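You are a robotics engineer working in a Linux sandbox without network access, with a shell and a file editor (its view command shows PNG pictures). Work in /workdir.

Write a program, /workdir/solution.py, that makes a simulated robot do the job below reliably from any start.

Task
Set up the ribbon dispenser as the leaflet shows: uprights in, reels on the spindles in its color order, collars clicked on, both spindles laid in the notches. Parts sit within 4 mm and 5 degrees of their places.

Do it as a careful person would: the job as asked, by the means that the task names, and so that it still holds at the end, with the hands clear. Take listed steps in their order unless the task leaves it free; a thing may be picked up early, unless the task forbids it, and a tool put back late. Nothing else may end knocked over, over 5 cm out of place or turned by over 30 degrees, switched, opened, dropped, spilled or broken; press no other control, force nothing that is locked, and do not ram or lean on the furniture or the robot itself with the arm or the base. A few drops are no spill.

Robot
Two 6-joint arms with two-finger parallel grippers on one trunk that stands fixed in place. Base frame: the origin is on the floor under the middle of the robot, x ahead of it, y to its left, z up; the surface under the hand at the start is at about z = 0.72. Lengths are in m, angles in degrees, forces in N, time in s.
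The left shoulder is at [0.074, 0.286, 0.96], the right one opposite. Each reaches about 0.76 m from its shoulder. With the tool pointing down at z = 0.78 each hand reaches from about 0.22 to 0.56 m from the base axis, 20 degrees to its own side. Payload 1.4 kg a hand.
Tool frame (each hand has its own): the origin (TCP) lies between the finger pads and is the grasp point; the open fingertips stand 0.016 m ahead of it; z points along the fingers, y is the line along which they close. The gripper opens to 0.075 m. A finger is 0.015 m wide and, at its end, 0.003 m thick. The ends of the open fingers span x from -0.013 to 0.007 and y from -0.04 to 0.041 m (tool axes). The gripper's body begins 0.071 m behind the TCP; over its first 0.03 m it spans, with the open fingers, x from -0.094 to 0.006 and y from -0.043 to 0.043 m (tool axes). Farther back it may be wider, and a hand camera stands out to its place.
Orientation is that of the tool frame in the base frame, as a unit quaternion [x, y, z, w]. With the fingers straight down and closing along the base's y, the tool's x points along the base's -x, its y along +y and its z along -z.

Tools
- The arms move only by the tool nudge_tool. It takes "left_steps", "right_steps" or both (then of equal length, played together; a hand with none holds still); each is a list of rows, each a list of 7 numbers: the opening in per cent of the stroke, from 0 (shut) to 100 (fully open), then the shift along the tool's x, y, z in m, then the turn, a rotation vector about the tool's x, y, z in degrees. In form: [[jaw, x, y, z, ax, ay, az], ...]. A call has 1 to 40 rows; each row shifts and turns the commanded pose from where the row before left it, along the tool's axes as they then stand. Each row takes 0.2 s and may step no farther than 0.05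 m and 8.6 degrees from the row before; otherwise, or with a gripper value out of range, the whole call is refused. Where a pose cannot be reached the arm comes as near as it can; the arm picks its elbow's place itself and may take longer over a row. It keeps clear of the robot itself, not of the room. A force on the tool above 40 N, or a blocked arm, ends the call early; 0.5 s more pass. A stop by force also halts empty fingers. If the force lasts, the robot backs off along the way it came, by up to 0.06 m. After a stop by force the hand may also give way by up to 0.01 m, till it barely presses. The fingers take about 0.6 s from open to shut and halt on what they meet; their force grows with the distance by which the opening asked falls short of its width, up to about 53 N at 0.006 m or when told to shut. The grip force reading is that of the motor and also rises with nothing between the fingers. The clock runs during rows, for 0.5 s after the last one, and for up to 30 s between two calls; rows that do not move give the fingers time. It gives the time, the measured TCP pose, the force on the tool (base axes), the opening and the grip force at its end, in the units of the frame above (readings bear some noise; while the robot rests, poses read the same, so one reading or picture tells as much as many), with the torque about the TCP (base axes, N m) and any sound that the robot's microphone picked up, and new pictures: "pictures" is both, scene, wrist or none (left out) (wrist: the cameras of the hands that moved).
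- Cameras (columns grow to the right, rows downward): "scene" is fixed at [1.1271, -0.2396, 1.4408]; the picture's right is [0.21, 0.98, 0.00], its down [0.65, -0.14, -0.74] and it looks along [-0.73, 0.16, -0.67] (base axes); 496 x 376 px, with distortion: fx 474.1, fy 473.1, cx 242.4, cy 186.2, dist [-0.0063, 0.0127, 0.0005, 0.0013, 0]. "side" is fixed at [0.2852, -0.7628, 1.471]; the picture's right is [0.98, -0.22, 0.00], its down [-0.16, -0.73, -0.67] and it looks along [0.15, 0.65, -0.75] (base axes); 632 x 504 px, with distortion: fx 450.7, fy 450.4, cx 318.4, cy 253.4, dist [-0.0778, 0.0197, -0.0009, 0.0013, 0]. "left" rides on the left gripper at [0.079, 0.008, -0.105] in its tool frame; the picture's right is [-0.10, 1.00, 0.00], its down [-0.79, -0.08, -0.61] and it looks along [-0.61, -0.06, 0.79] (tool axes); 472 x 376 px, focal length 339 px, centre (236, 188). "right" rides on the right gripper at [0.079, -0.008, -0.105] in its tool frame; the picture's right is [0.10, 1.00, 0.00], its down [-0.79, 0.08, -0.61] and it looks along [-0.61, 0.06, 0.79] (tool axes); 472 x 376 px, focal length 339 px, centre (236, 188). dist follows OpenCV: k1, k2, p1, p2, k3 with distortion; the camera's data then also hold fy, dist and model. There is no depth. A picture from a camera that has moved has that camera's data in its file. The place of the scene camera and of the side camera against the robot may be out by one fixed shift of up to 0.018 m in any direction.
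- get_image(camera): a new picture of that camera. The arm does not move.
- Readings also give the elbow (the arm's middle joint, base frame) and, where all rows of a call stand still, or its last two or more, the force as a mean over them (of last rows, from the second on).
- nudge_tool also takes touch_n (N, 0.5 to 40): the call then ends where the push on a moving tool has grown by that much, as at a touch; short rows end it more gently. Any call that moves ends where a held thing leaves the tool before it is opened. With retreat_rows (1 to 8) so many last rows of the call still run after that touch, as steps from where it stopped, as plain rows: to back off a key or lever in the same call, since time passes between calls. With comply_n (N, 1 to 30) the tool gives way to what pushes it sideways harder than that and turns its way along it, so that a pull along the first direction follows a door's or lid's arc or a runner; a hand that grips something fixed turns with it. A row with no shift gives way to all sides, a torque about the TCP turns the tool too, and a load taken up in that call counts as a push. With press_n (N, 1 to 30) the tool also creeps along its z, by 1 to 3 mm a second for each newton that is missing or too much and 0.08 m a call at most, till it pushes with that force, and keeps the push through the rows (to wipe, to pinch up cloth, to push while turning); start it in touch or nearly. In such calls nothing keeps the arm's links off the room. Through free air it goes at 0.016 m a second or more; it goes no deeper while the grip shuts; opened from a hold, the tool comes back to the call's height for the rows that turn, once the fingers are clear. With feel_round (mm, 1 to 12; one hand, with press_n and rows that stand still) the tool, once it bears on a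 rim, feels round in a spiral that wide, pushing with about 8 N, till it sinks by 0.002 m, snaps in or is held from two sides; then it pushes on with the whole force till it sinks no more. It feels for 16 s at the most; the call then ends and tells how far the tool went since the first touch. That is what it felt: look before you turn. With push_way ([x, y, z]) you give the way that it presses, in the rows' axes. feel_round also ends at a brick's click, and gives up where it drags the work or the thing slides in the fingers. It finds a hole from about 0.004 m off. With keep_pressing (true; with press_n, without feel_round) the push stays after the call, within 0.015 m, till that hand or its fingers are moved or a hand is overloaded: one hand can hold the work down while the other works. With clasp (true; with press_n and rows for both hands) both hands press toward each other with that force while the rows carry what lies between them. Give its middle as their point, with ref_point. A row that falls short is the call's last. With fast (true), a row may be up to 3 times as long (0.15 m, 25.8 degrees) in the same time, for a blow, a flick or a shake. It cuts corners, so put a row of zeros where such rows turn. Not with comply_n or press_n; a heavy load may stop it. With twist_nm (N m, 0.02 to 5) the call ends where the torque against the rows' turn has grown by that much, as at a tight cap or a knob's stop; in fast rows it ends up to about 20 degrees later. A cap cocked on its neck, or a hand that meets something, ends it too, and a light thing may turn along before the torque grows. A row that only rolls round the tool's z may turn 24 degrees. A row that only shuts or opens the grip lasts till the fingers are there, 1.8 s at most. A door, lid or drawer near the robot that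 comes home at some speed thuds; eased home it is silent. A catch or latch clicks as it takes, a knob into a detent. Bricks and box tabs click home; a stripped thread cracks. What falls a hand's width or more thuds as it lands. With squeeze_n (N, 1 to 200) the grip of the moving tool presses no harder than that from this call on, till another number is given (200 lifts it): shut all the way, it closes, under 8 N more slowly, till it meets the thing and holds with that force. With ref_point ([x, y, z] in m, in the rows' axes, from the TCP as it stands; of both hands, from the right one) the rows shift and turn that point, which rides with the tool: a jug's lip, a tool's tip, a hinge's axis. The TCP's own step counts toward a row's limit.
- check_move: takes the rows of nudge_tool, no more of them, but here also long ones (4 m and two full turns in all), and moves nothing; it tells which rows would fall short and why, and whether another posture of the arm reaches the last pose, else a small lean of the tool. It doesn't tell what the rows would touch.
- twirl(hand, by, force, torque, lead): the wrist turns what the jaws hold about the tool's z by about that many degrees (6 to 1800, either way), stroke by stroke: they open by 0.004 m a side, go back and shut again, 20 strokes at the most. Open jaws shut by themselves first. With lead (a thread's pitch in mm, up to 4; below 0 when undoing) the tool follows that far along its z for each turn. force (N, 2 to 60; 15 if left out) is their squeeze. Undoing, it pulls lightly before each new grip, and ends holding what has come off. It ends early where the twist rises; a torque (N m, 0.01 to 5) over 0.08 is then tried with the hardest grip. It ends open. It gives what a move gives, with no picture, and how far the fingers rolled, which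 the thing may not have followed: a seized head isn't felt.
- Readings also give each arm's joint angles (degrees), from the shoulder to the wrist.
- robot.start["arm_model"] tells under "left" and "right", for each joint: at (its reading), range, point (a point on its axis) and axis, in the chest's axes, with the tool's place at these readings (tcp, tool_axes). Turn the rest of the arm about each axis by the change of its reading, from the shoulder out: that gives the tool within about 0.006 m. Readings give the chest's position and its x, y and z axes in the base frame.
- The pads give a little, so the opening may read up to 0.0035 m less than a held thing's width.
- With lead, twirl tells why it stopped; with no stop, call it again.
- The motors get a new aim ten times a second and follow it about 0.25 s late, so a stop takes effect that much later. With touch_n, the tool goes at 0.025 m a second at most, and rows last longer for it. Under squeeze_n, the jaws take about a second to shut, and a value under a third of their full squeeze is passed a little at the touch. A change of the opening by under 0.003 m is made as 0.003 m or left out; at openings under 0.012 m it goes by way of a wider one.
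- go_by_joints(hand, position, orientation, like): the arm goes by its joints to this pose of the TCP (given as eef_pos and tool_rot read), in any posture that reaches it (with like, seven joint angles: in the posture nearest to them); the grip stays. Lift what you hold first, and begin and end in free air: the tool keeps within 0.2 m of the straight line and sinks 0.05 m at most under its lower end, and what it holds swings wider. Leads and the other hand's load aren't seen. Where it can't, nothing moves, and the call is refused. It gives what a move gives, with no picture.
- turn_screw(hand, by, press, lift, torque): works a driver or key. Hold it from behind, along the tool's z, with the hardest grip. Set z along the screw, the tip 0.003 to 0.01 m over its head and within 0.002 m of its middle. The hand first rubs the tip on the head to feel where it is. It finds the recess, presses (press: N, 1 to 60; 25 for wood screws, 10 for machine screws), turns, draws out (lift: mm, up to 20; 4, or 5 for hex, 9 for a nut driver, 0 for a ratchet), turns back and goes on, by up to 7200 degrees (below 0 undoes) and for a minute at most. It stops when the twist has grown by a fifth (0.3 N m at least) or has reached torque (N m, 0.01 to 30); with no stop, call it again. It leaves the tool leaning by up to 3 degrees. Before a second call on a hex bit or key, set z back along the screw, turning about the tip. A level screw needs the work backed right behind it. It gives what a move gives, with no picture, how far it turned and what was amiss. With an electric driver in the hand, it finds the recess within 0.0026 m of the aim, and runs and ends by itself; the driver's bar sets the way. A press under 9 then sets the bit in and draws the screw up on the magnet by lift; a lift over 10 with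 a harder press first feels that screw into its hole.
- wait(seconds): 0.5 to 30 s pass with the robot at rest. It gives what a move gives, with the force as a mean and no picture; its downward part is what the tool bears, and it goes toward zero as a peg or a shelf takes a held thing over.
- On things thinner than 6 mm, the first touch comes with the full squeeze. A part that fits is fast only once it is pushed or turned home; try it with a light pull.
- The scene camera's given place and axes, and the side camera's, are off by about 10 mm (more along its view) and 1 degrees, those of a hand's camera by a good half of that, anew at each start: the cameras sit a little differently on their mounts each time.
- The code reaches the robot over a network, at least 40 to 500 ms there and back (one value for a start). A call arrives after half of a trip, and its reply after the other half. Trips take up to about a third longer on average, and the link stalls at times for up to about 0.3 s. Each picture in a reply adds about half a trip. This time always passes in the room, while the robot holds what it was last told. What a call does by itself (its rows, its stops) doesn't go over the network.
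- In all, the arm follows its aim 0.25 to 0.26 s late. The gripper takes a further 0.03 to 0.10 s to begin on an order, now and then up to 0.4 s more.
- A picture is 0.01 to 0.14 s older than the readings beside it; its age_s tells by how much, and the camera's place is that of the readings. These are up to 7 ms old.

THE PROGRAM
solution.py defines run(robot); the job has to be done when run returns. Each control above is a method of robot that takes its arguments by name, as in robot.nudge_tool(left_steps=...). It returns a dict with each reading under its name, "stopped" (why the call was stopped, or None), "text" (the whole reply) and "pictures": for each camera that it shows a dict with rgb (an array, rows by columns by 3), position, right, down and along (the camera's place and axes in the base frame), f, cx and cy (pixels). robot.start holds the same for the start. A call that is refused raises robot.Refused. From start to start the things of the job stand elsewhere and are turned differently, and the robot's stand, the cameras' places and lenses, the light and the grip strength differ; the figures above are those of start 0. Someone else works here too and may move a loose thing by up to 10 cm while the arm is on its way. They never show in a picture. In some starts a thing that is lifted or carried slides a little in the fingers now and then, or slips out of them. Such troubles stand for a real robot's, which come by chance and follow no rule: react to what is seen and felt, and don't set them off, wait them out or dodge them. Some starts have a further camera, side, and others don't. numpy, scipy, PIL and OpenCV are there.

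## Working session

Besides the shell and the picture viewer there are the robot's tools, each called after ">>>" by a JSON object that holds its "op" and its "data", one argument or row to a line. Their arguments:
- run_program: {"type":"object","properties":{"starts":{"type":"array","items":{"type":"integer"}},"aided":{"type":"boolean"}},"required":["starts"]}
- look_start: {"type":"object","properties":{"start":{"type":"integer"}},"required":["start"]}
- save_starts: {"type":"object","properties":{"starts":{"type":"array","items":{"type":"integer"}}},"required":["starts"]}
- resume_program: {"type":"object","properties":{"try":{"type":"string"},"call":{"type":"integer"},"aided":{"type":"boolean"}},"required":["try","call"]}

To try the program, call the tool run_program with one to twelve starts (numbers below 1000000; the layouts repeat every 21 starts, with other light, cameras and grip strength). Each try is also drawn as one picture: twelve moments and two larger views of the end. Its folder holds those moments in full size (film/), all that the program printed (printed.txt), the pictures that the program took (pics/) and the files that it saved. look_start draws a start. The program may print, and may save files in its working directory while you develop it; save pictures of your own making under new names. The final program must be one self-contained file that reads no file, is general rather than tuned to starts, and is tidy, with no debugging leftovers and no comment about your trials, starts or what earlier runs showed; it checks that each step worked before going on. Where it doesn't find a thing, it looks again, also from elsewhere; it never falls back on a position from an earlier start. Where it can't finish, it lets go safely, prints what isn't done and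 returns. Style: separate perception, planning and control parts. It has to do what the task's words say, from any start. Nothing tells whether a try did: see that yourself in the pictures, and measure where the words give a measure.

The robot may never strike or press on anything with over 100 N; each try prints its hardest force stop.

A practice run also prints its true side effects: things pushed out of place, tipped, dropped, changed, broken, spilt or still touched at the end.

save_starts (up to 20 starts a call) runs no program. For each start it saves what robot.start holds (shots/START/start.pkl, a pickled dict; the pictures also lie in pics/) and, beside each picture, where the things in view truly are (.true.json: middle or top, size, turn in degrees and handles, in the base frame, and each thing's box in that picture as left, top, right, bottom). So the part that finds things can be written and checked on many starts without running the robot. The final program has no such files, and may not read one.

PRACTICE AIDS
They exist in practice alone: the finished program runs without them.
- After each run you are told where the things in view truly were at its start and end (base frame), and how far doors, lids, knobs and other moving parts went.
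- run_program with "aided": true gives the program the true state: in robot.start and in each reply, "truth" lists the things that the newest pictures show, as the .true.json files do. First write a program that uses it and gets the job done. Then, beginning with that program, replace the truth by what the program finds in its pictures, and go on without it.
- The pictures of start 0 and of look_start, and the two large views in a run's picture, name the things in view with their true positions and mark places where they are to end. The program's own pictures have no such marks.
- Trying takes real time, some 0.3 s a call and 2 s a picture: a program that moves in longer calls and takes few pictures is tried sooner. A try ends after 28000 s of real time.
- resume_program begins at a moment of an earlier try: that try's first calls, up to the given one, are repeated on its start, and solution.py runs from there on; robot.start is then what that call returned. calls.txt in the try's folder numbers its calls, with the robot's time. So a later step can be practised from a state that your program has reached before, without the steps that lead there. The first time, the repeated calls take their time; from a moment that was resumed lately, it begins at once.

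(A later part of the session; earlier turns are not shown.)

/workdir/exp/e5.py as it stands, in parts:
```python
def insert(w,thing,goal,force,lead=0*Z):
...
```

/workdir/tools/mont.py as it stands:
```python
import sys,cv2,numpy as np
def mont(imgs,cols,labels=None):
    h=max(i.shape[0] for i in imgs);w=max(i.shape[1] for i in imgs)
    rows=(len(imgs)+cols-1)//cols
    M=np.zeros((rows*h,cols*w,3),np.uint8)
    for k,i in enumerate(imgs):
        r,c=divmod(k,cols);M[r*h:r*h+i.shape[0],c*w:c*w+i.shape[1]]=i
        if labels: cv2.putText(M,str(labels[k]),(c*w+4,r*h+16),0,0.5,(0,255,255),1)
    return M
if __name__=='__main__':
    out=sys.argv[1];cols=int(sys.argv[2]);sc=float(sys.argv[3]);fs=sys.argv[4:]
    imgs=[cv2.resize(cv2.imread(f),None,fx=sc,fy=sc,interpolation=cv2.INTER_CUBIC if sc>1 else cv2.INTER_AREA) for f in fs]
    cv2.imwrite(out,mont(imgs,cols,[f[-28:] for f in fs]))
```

```bash
cd /workdir && grep -vE "lack|^#" runs/010_start3/dev.txt | grep -vE "see (red|pink|white|purple|black|orange|yellow|green|teal|blue)" | cut -c1-150 | awk 'NR>3' | head -170; grep -E "^#.*(felt|sank|heard|feel|touch)" runs/010_start3/dev.txt | cut -c1-330 | head
```

```text
    see base0 True 1.00(0.8) n109 moved [ 0. -0.  0.] 0.0d err[ 0.   0.1 -0.2] tilt0/0
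  LOOK eye [ 380.9 -294.7  911.7]
    see base0 True 0.99(0.4) n308 moved [ 0. -0. -0.] 0.0d err[ 0.   0.1 -0.2] tilt0/0
    see upright1 True 0.87(0.9) n245 moved [-0.5  0.1 -0.2] 0.3d err[0.2 0.3 0.1] tilt0/1
    see base0 True 1.00(0.6) n110 moved [ 0.  0. -0.] 0.0d err[ 0.   0.1 -0.2] tilt0/0
    see base0 True 0.96(0.4) n332 moved [ 0. -0. -0.] 0.0d err[ 0.   0.1 -0.2] tilt0/0
    see upright1 True 0.86(0.8) n254 moved [-0.1  0.   0.1] 0.0d err[-0.1  0.1  0.2] tilt1/1
  TRIAL (0, 0) own down [-0.  -1.3  0.9]
  TRIAL push [-1.1 -0.2 -6.9]
    see base0 True 0.98(0.6) n96 moved [ 0. -0.  0.] 0.0d err[ 0.   0.1 -0.2] tilt0/0
    see base0 True 0.97(0.9) n339 moved [ 0. -0. -0.] 0.0d err[ 0.   0.1 -0.2] tilt0/0
    see upright1 True 0.89(1.1) n268 moved [-0.2  0.   0.1] 0.0d err[ 0.1  0.3 -0.1] tilt0/0
  TRIAL (2, 0) own down [2.8 0.4 0.7]
  TRIAL push [ 1.2  1.2 -3.5]
    see base0 True 1.00(0.5) n109 moved [ 0. -0.  0.] 0.0d err[ 0.   0.1 -0.2] tilt0/0
    see base0 True 0.96(1.1) n329 moved [ 0. -0. -0.] 0.0d err[ 0.   0.1 -0.2] tilt0/0
    see upright1 True 0.84(1.7) 0.79(2.7) 0.79(2.6) n266 moved [0.2 0.  0. ] 0.0d err[-0.3 -0.1  0.2] tilt0/1
  TRIAL (0, 2) own down [1.3 1.3 1.8]
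  TRIAL push [ 0.8  2.2 -0.1]
  TRIAL ring 2 [ 1.7  1.7 -0.2]
  TRIAL ring 3 [2.1 2.2 0.1]
  TRIAL ring 4 [ 2.4  1.5 -2.1]
  TRIAL ring 5 [ 1.1  0.9 -7.9]
    see base0 True 0.96(2.3) n126 moved [-0.  0. -0.] 0.0d err[ 0.   0.1 -0.2] tilt0/0
    see base0 True 0.96(1.2) n330 moved [0. 0. 0.] 0.0d err[ 0.   0.1 -0.2] tilt0/0
    see upright1 True 0.86(1.4) n267 moved [ 0.2 -0.  -0.1] 0.0d err[-0.  -0.1  0.4] tilt1/0
  TRIAL (-2, -2) own down [-0.8 -2.   3.7]
  TRIAL push [-1.8 -1.9 -0.3]
  TRIAL ring 2 [-1.  -2.3 -0. ]
  TRIAL ring 3 [ 0.3 -3.5  0.4]
  TRIAL ring 4 [ 1.7 -4.4  0.1]
  TRIAL ring 5 [ 2.  -4.3  0.3]
  TRIAL ring 6 [ 3.4 -5.9  0.2]
    see base0 True 0.98(0.8) n126 moved [ 0. -0.  0.] 0.0d err[ 0.   0.1 -0.2] tilt0/0
    see base0 True 0.95(0.8) n338 moved [ 0. -0.  0.] 0.0d err[ 0.   0.1 -0.2] tilt0/0
    see upright1 True 0.89(1.1) n269 moved [ 0. -0.  0.] 0.1d err[ 0.3  0.1 -0.2] tilt0/0
  TRIAL (2, 0) feel down [ 1.4  1.  -3.6]
  TRIAL feel [  7.1  -1.4 -18.5]
    see base0 True 0.56(3.8) 1.00(1.4) n109 moved [-3.8 -1.1 -0. ] 0.0d err[ 0.2  0.  -0.2] tilt0/0
    see stand1 False 0.46(0.8) 0.47(0.8) n63 moved [0. 0. 0.] 0.0d 
    see base0 True 0.92(0.9) n331 moved [ 0.3 -0.   0. ] 0.0d err[ 0.5  0.  -0.2] tilt0/0
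    see upright1 True 0.26(1.7) 0.37(3.3) 0.88(1.5) n262 moved [-2.2  0.1  1.5] 8.7d err[-0.3 -0.7  0.4] tilt9/9
  TRIAL (0, 2) feel down [0.1 0.5 3.1]
  TRIAL feel [ -0.6   0.1 -15.9]
    see base0 True 0.99(1.0) n105 moved [-0.   0.1 -0. ] 0.0d err[-0.5  0.1 -0.2] tilt0/0
    see base0 True 0.96(1.0) n327 moved [0. 0. 0.] 0.0d err[-0.4  0.1 -0.2] tilt0/0
    see upright1 True 0.83(0.7) 0.82(0.5) 0.82(0.5) n251 moved [ 0.1  0.  -0. ] 0.1d err[0.4 0.1 0.2] tilt1/1
  TRIAL (-2, -2) feel down [-1.9 -2.5  0.5]
  TRIAL feel [ 7.6 -5.7 -3.2]
    see base0 True 0.99(0.6) n102 moved [ 0.  0. -0.] 0.0d err[-0.4  0.1 -0.2] tilt0/0
    see stand1 False 0.40(0.5) 0.48(1.0) n53 moved [0. 0. 0.] 0.0d 
    see base0 True 0.92(0.9) n328 moved [0. 0. 0.] 0.0d err[-0.4  0.2 -0.2] tilt0/0
    see upright1 True 0.21(1.4) 0.31(2.5) 0.86(1.4) n246 moved [-2.8  0.1  1.8] 9.9d err[ 0.5  0.2 -0.5] tilt10/10
  TRIAL (0, 0) own down [ 0.8 -1.2  4.4]
  TRIAL push [-2.1  0.6 -1.8]
  TRIAL ring 2 [-0.7  0.1 -1.6]
  TRIAL ring 3 [-0.3  0.1 -2. ]
  TRIAL ring 4 [-0.6  0.  -2.5]
  TRIAL ring 5 [ 0.2  0.3 -3.7]
  HEIGHT f 5 [ -1.3   0.6 -16.5]
  HEIGHT f 10 [ -1.1   0.8 -16.9]
  HEIGHT f 15 [ -1.2   0.9 -18.2]
    see base0 True 0.97(1.4) n108 moved [-0.  0. -0.] 0.0d err[ 0.6  0.2 -0.2] tilt0/0
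    see upright1 True 0.97(2.0) n161 moved [-0.   0.5  0.1] 0.1d err[ 0.   0.2 -0.1] tilt0/0
    see base0 True 0.87(0.8) n347 moved [-0.  0.  0.] 0.0d err[ 0.6  0.2 -0.2] tilt0/0
    see upright1 True 0.89(1.4) n259 moved [ 0.5 -0.1 -0.1] 0.1d err[ 0.4  0.1 -0.2] tilt0/0
  PLAN upright0 at [277. 314. 765.] -0.14 0.0s left pitch 10 h60 direct
    see upright0 True 0.92(1.4) n180 moved [0.1 0.2 0.1] 0.1d err[0.1 0.2 0.1] tilt0/0
    see upright0 True 0.89(1.5) n184 moved [-0.  0. -0.] 0.0d err[0.1 0.2 0.1] tilt0/0
    see base0 True 0.96(1.4) n117 moved [-0.1 -0.   0. ] 0.0d err[ 0.5  0.2 -0.2] tilt0/0
  LOOK eye [ 489.9 -120.9  908.6]
    see base0 True 0.97(1.2) n216 moved [-0. -0.  0.] 0.0d err[ 0.5  0.2 -0.2] tilt0/0
    see upright0 True 0.91(1.1) n250 moved [ 0.2 -0.  -0.8] 0.1d err[ 0.4 -0.4 -0. ] tilt0/0
    see base0 True 0.96(0.6) n111 moved [-0. -0. -0.] 0.0d err[ 0.5  0.2 -0.2] tilt0/0
    see base0 True 0.98(1.0) n169 moved [-0.  0.  0.] 0.0d err[ 0.5  0.2 -0.2] tilt0/0
    see upright0 True 0.87(1.8) n251 moved [ 0.1 -0.   0.4] 0.1d err[-0.2 -0.6  0. ] tilt0/0
  TRIAL (0, 0) own down [-1.3 -0.1 -1.6]
  TRIAL push [-0.7 -0.3 -5.5]
  HEIGHT f 5 [ -0.8   0.7 -16. ]
  HEIGHT f 10 [ -1.6   0.9 -16.1]
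  HEIGHT f 15 [ -1.8   1.4 -16.6]
    see base0 True 1.00(0.9) n139 moved [-0. -0.  0.] 0.0d err[ 0.5  0.2 -0.2] tilt0/0
    see upright0 True 0.76(1.3) 0.76(1.2) 0.95(3.5) n177 moved [-0.9  0.6  1.7] 0.5d err[-1.   0.2  1.7] tilt0/0
    see base0 True 0.63(2.1) 0.88(1.4) n106 moved [ 0.6 -3.2 -0. ] 0.0d err[ 1.  -3.  -0.2] tilt0/0
    see upright0 True 0.91(2.8) n242 moved [ 0.3  0.9 -0.4] 0.4d err[-0.1 -2.1  1.3] tilt0/0
  PLAN spindle0 at [552.8 369.  731. ] -0.85 1.1s left pitch 100 h84 [273.  181.4 738. ]
    see stand1 True 0.94(4.2) 0.94(1.5) n142 moved [ 4.1  0.6 -0. ] 0.0d 
    see spindle0 True 0.93(0.7) n127 moved [-0. -0. -0.] 0.1d err[-0.3 -0.  -0. ] tilt94/94
    see spindle0 True 0.84(1.6) 0.85(0.6) 0.85(0.3) n148 moved [ 0.3 -0.   0. ] 0.0d err[-0. -0.  0.] tilt94/94
    see stand1 True 0.45(1.7) 0.97(1.8) n115 moved [4.3 0.2 0. ] 0.0d 
    see spindle0 False 0.43(1.5) 0.46(1.1) 0.46(0.4) n150 moved [0. 0. 0.] 0.0d err[ 4.   7.  -0.1] tilt94/94
  PLAN spindle0 at [320.  100.  730.9] -0.25 0.2s right pitch 80 h117 direct
    see spindle0 False 0.54(2.7) 0.53(1.7) 0.52(0.7) n106 moved [0. 0. 0.] 0.0d err[ 4.   7.  -0.1] tilt94/94
    see spindle0 False 0.50(2.6) 0.49(1.6) 0.51(0.8) n107 moved [0. 0. 0.] 0.0d err[ 4.   7.  -0.1] tilt94/94
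PRINT the spindle0 is not where it was
  LOOK eye [260.6 354.2 907.8]
    see stand0 True 0.96(4.0) n188 moved [0.2 0.  0. ] 0.0d 
    see spindle0 True 0.73(0.8) 0.71(0.6) 0.71(0.3) n159 moved [-0.  -0.8  0.9] 0.4d err[ 1.3 -1.6 -1.6] tilt1/1
    see stand0 True 0.93(1.5) n175 moved [ 0. -0.  0.] 0.0d 
    see spindle0 True 0.78(1.0) 0.78(0.5) 0.78(0.3) n166 moved [-0.3 -0.1 -0.1] 0.2d err[ 1.2 -1.6 -2.1] tilt2/2
  TRIAL (0.0, 0.0) own down [-0.1 -0.7 -2.5]
  TRIAL push [ 0.8 -0.5 -4.8]
    see stand0 True 0.95(2.0) n184 moved [-0. -0.  0.] 0.0d 
    see spindle0 True 0.78(1.0) 0.68(0.3) 0.69(0.2) n169 moved [-0.1  0.1  0.2] 0.1d err[ 1.  -1.6 -1.9] tilt0/0
  TRIAL (3.0, 0.0) own down [ 0.5 -1.1 -3.3]
  TRIAL push [ 0.3 -1.7 -7.1]
    see stand0 True 0.96(6.3) 0.95(1.0) n178 moved [-0.8 -1.2  0. ] 0.0d 
    see spindle0 True 0.73(0.5) 0.77(0.6) 0.70(0.1) n169 moved [0.1 0.  0. ] 0.1d err[ 0.6 -1.2 -1.5] tilt1/0
  TRIAL (0.0, 3.0) own down [-0.8  3.4 -1.6]
  TRIAL push [ 2.   4.8 -2.4]
  TRIAL ring 2 [ 2.2  5.4 -2.3]
  TRIAL ring 3 [ 2.5  5.4 -2.5]
  TRIAL ring 4 [ 1.3  5.2 -2.6]
  TRIAL ring 5 [ 3.1  5.3 -2.8]
  TRIAL ring 6 [ 3.5  5.2 -3.2]
    see stand0 True 0.97(0.7) n174 moved [ 0. -0.  0.] 0.0d 
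    see spindle0 True 0.71(1.1) 0.72(0.6) 0.73(0.5) n172 moved [ 0.1 -0.2  0. ] 0.0d err[ 0.3 -0.2 -0.9] tilt1/1
  TRIAL (-3.0, -3.0) own down [-3.8 -2.9 -0.9]
  TRIAL push [-3.9 -2.  -2.1]
  TRIAL ring 2 [-2.9 -0.2 -2.8]
  TRIAL ring 3 [-2.7 -1.3 -2.2]
  TRIAL ring 4 [ -3.5  -6.6 -11.1]
    see stand0 True 0.07(0.2) 0.95(2.2) n173 moved [-3.4 -4.9  0. ] 0.0d 
    see spindle0 True 0.64(1.2) 0.65(0.5) 0.65(0.3) n168 moved [ 0.1 -0.1  0.2] 0.1d err[ 0.8 -0.1 -2. ] tilt0/0
  TRIAL (3.0, 0.0) feel down [ 4.2 -1.3 -1.7]
  TRIAL feel [26.7 31.  -3.8]
    see stand0 True 0.98(1.0) n163 moved [-0.1 -0.   0. ] 0.0d 
    see spindle0 True 0.71(1.0) 0.70(0.4) 0.70(0.2) n166 moved [-0.2 -0.1 -0.2] 0.0d err[ 0.9 -0.7 -2.2] tilt1/1
  TRIAL (0.0, 3.0) feel down [-0.5  5.3  0.4]
  TRIAL feel [19.  33.8 -3.9]
    see stand0 True 0.96(0.9) n166 moved [0. 0. 0.] 0.0d 
    see spindle0 True 0.68(1.2) 0.69(0.5) 0.70(0.3) n159 moved [-0.3  0.  -0.1] 0.1d err[ 0.7 -0.6 -1.9] tilt1/1
  TRIAL (-3.0, -3.0) feel down [-3.1 -2.1 -0.6]
  TRIAL feel [ 15.6  24.3 -20.2]
    see stand0 True 0.05(0.3) 0.43(2.6) 0.90(1.0) n147 moved [-6.4 -7.8  0. ] 0.0d 
    see spindle0 True 0.25(1.9) 0.54(3.8) 0.71(1.5) n173 moved [-1.8 -3.   0.5] 7.8d err[ 0.3 -1.6 -1.8] tilt9/9
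  TRIAL (0.0, 0.0) own down [-0.3 -1.2 -0.1]
  TRIAL push [-0.3 -1.8 -4.5]
  HEIGHT f 3 [ -1.4  -3.  -22.4]
    see spindle0 True 0.84(1.6) 0.86(1.5) 0.88(1.6) n82 moved [ 0.4  0.1 -0. ] 0.2d err[ 1.   1.  -0.7] tilt0/0
    see stand0 True 0.97(6.1) 0.97(0.8) n147 moved [-1.1 -1.4  0. ] 0.0d 
    see spindle0 True 0.73(0.7) 0.75(0.6) 0.79(0.4) n175 moved [-0.3 -0.2 -0.1] 0.2d err[-0.3 -0.6 -0.8] tilt0/0
END calls 251 real 486 in calls 470
#72 t190 l nu 3 [504.9 -45.1 775.1] F [1.9 3.9 9.1] w9.6 g52  the left tool went since the first touch: [0.0007, 0.0006, -0.0014]
#83 t210 l nu 3 [503.2 -44.6 777.4] F [ 1.8 -0.7 -1.1] w9.6 g52  the left tool went since the first touch: [-0.0001, 0.0003, -0.0115] stopped in row 3 (left hand): it sank and bears again, or is held from two sides; the commanded pose is now the measured one
#94 t242 l nu 3 [500.8 -47.4 786.4] F [-0.5  3.   7.9] w9.6 g52  the left tool went since the first touch: [0.0016, 0.0022, -0.0018]
#213 t540 r nu 3 [432.4 246.4 855. ] F [-0.8 -0.9  6.5] w10.8 g52  the right tool went since the first touch: [0.0011, 0.0014, -0.0018]
#224 t576 r nu 3 [427.1 246.7 854.8] F [0.9 0.2 3.6] w10.8 g52  the right tool went since the first touch: [-0.0008, -0.0017, -0.0022]
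#235 t613 r nu 3 [425.2 243.1 840. ] F [-0.2  0.6  4.7] w10.8 g52  the right tool went since the first touch: [0.0008, 0.0018, -0.0003]
```

```bash
cd /workdir && grep -B4 -E "0.63\(2.1\)|spindle0 False" runs/010_start3/dev.txt | grep -E "^#" | cut -c1-100; python3 tools/pv.py runs/010_start3 '129-151' 4 1
```

```text
#139 t350 l nu 9 [492.8 120.1 840.8] F [-0.3 -0.5 -0.8] w27.4 g0 PIC
#140 get_image {'camera': 'right'}
#152 t382 l nu 5 [316.  118.7 741.9] F [-2.9  1.8  5.9] w10.8 g52 
#153 t383 l nu 2 [316.1 118.4 736.2] F [ 0.  -0.1  2.1] w26.9 g0 
#154 t386 l nu 8 [312.5 122.3 790.4] F [-0.9 -0.2 -1.2] w26.9 g0 PIC
#155 t390 l nu 16 [ 337.4  354.6 1098.7] F [4.6 1.9 4.3] w26.9 g0 
#156 t396 r nu 23 [336.9  72.3 802. ] F [3.5 1.7 0. ] w27.1 g0 PIC
#157 t398 r nu 6 [334.9  78.  774.7] F [-0.1  0.6  1.8] w27.1 g0 PIC
```

View /workdir/v/a.jpg

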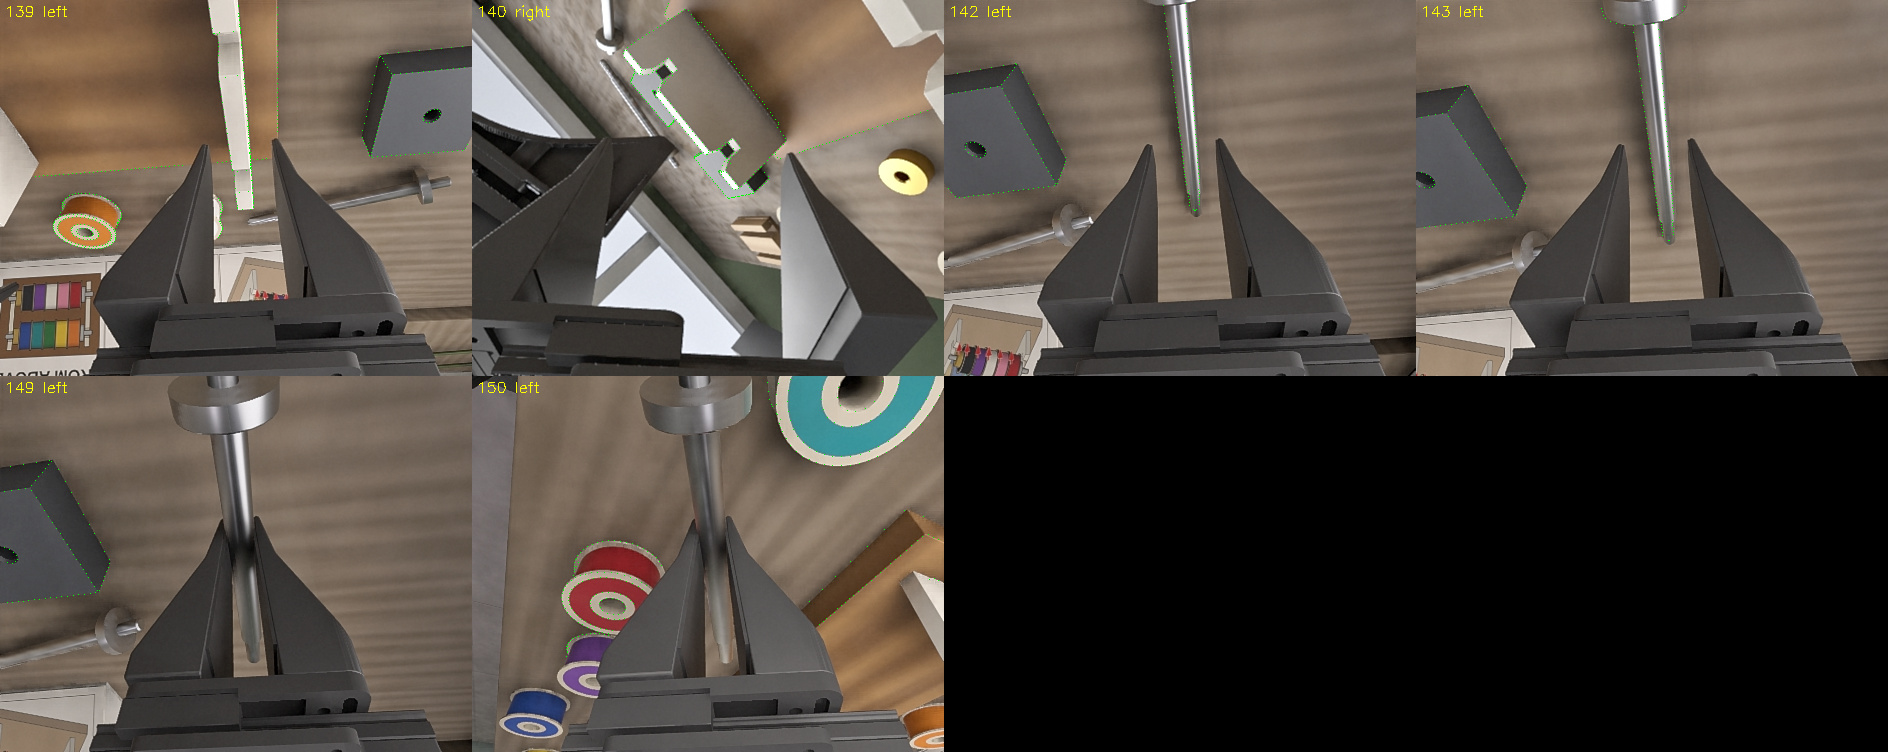

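```bash
cd /workdir && python3 tools/pv.py runs/010_start3 '154-157,166-167' 3 1.4
```

```text
(no output)
```

View /workdir/v/a.jpg

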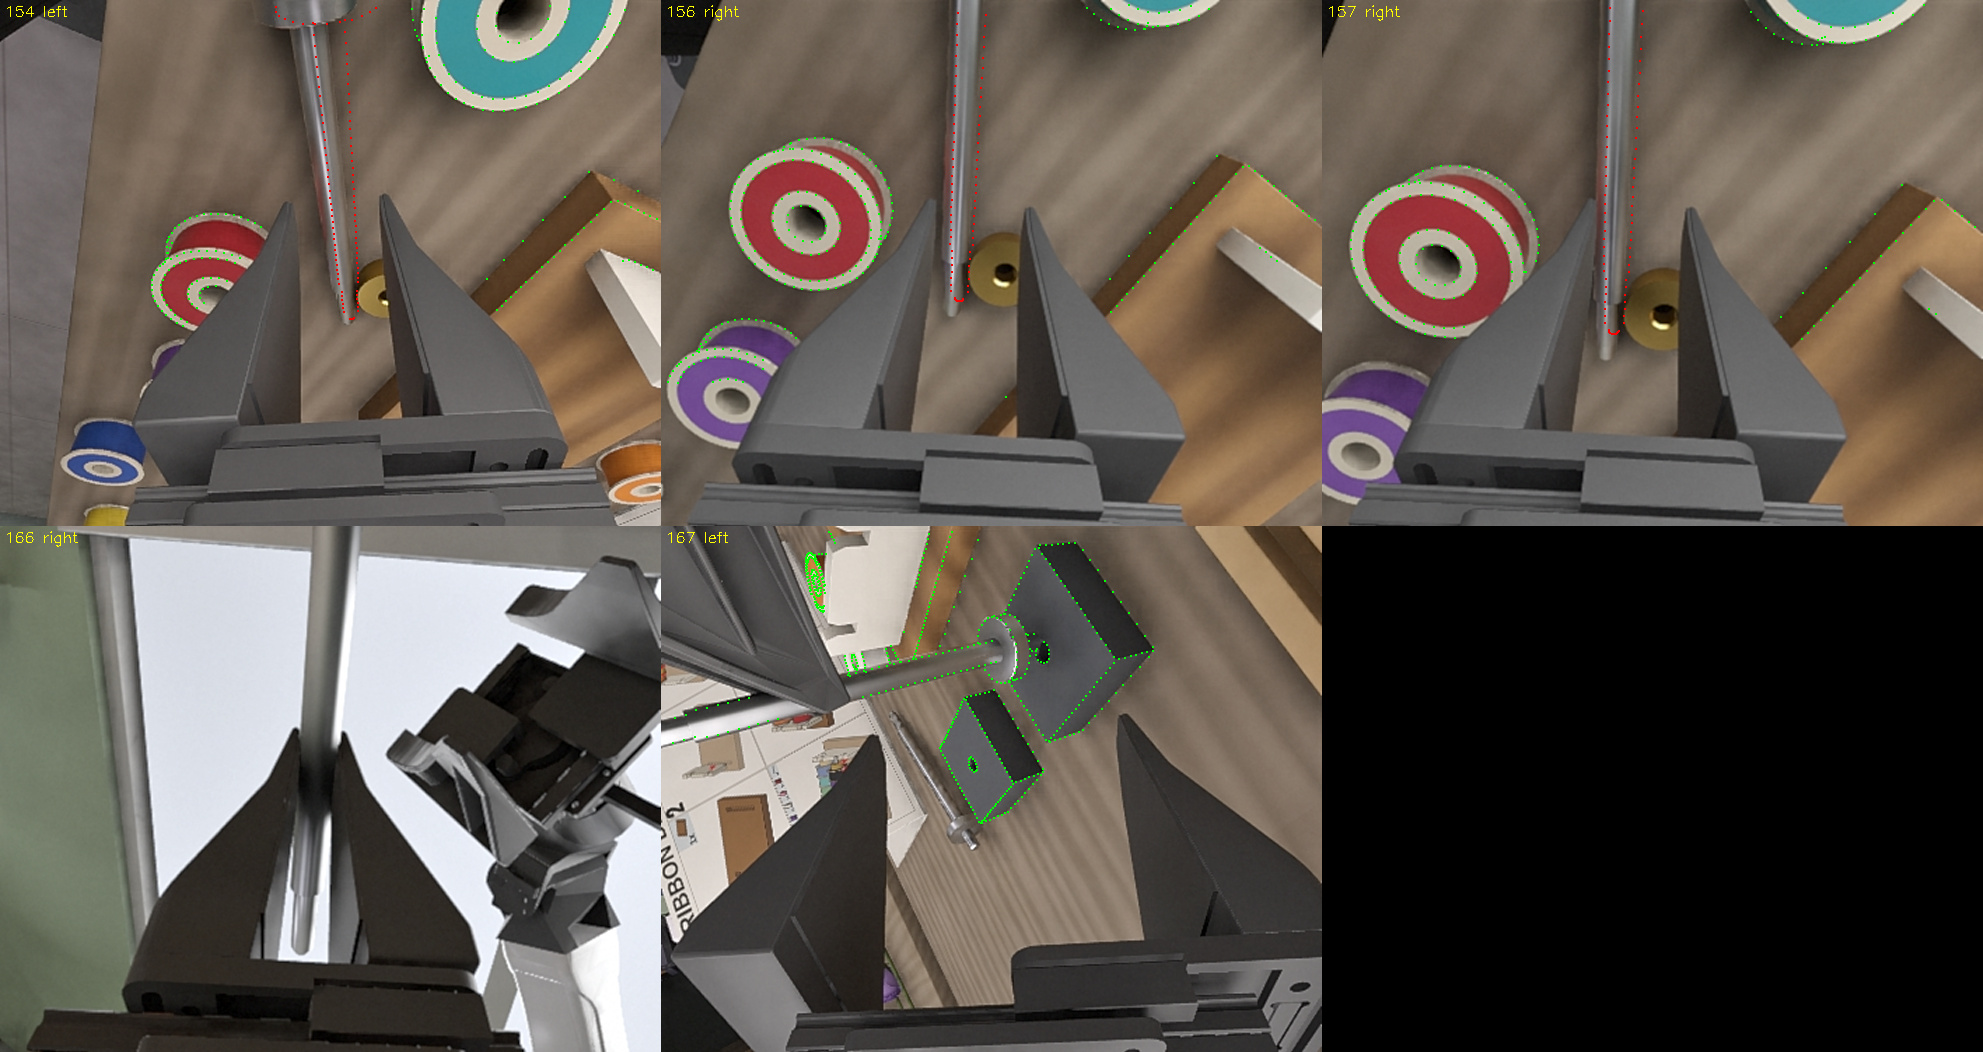

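```bash
cd /workdir && python3 - <<'E'
import cv2,sys
sys.path.insert(0,'tools')
from mont import mont
S=[0,1,2,3,4,26,6,7,8,9,10,11,12,13,14,15,16,17,18,19,20]
ims=[]
for s in S:
    im=cv2.imread(f'shots/{s}/pics/000_scene.png');im=cv2.resize(im,(480,int(480*im.shape[0]/im.shape[1])),interpolation=cv2.INTER_AREA);ims.append(im[-290:])
cv2.imwrite('v/a.jpg',mont(ims,4,S),[cv2.IMWRITE_JPEG_QUALITY,92])
E
```

```text
(no output)
```

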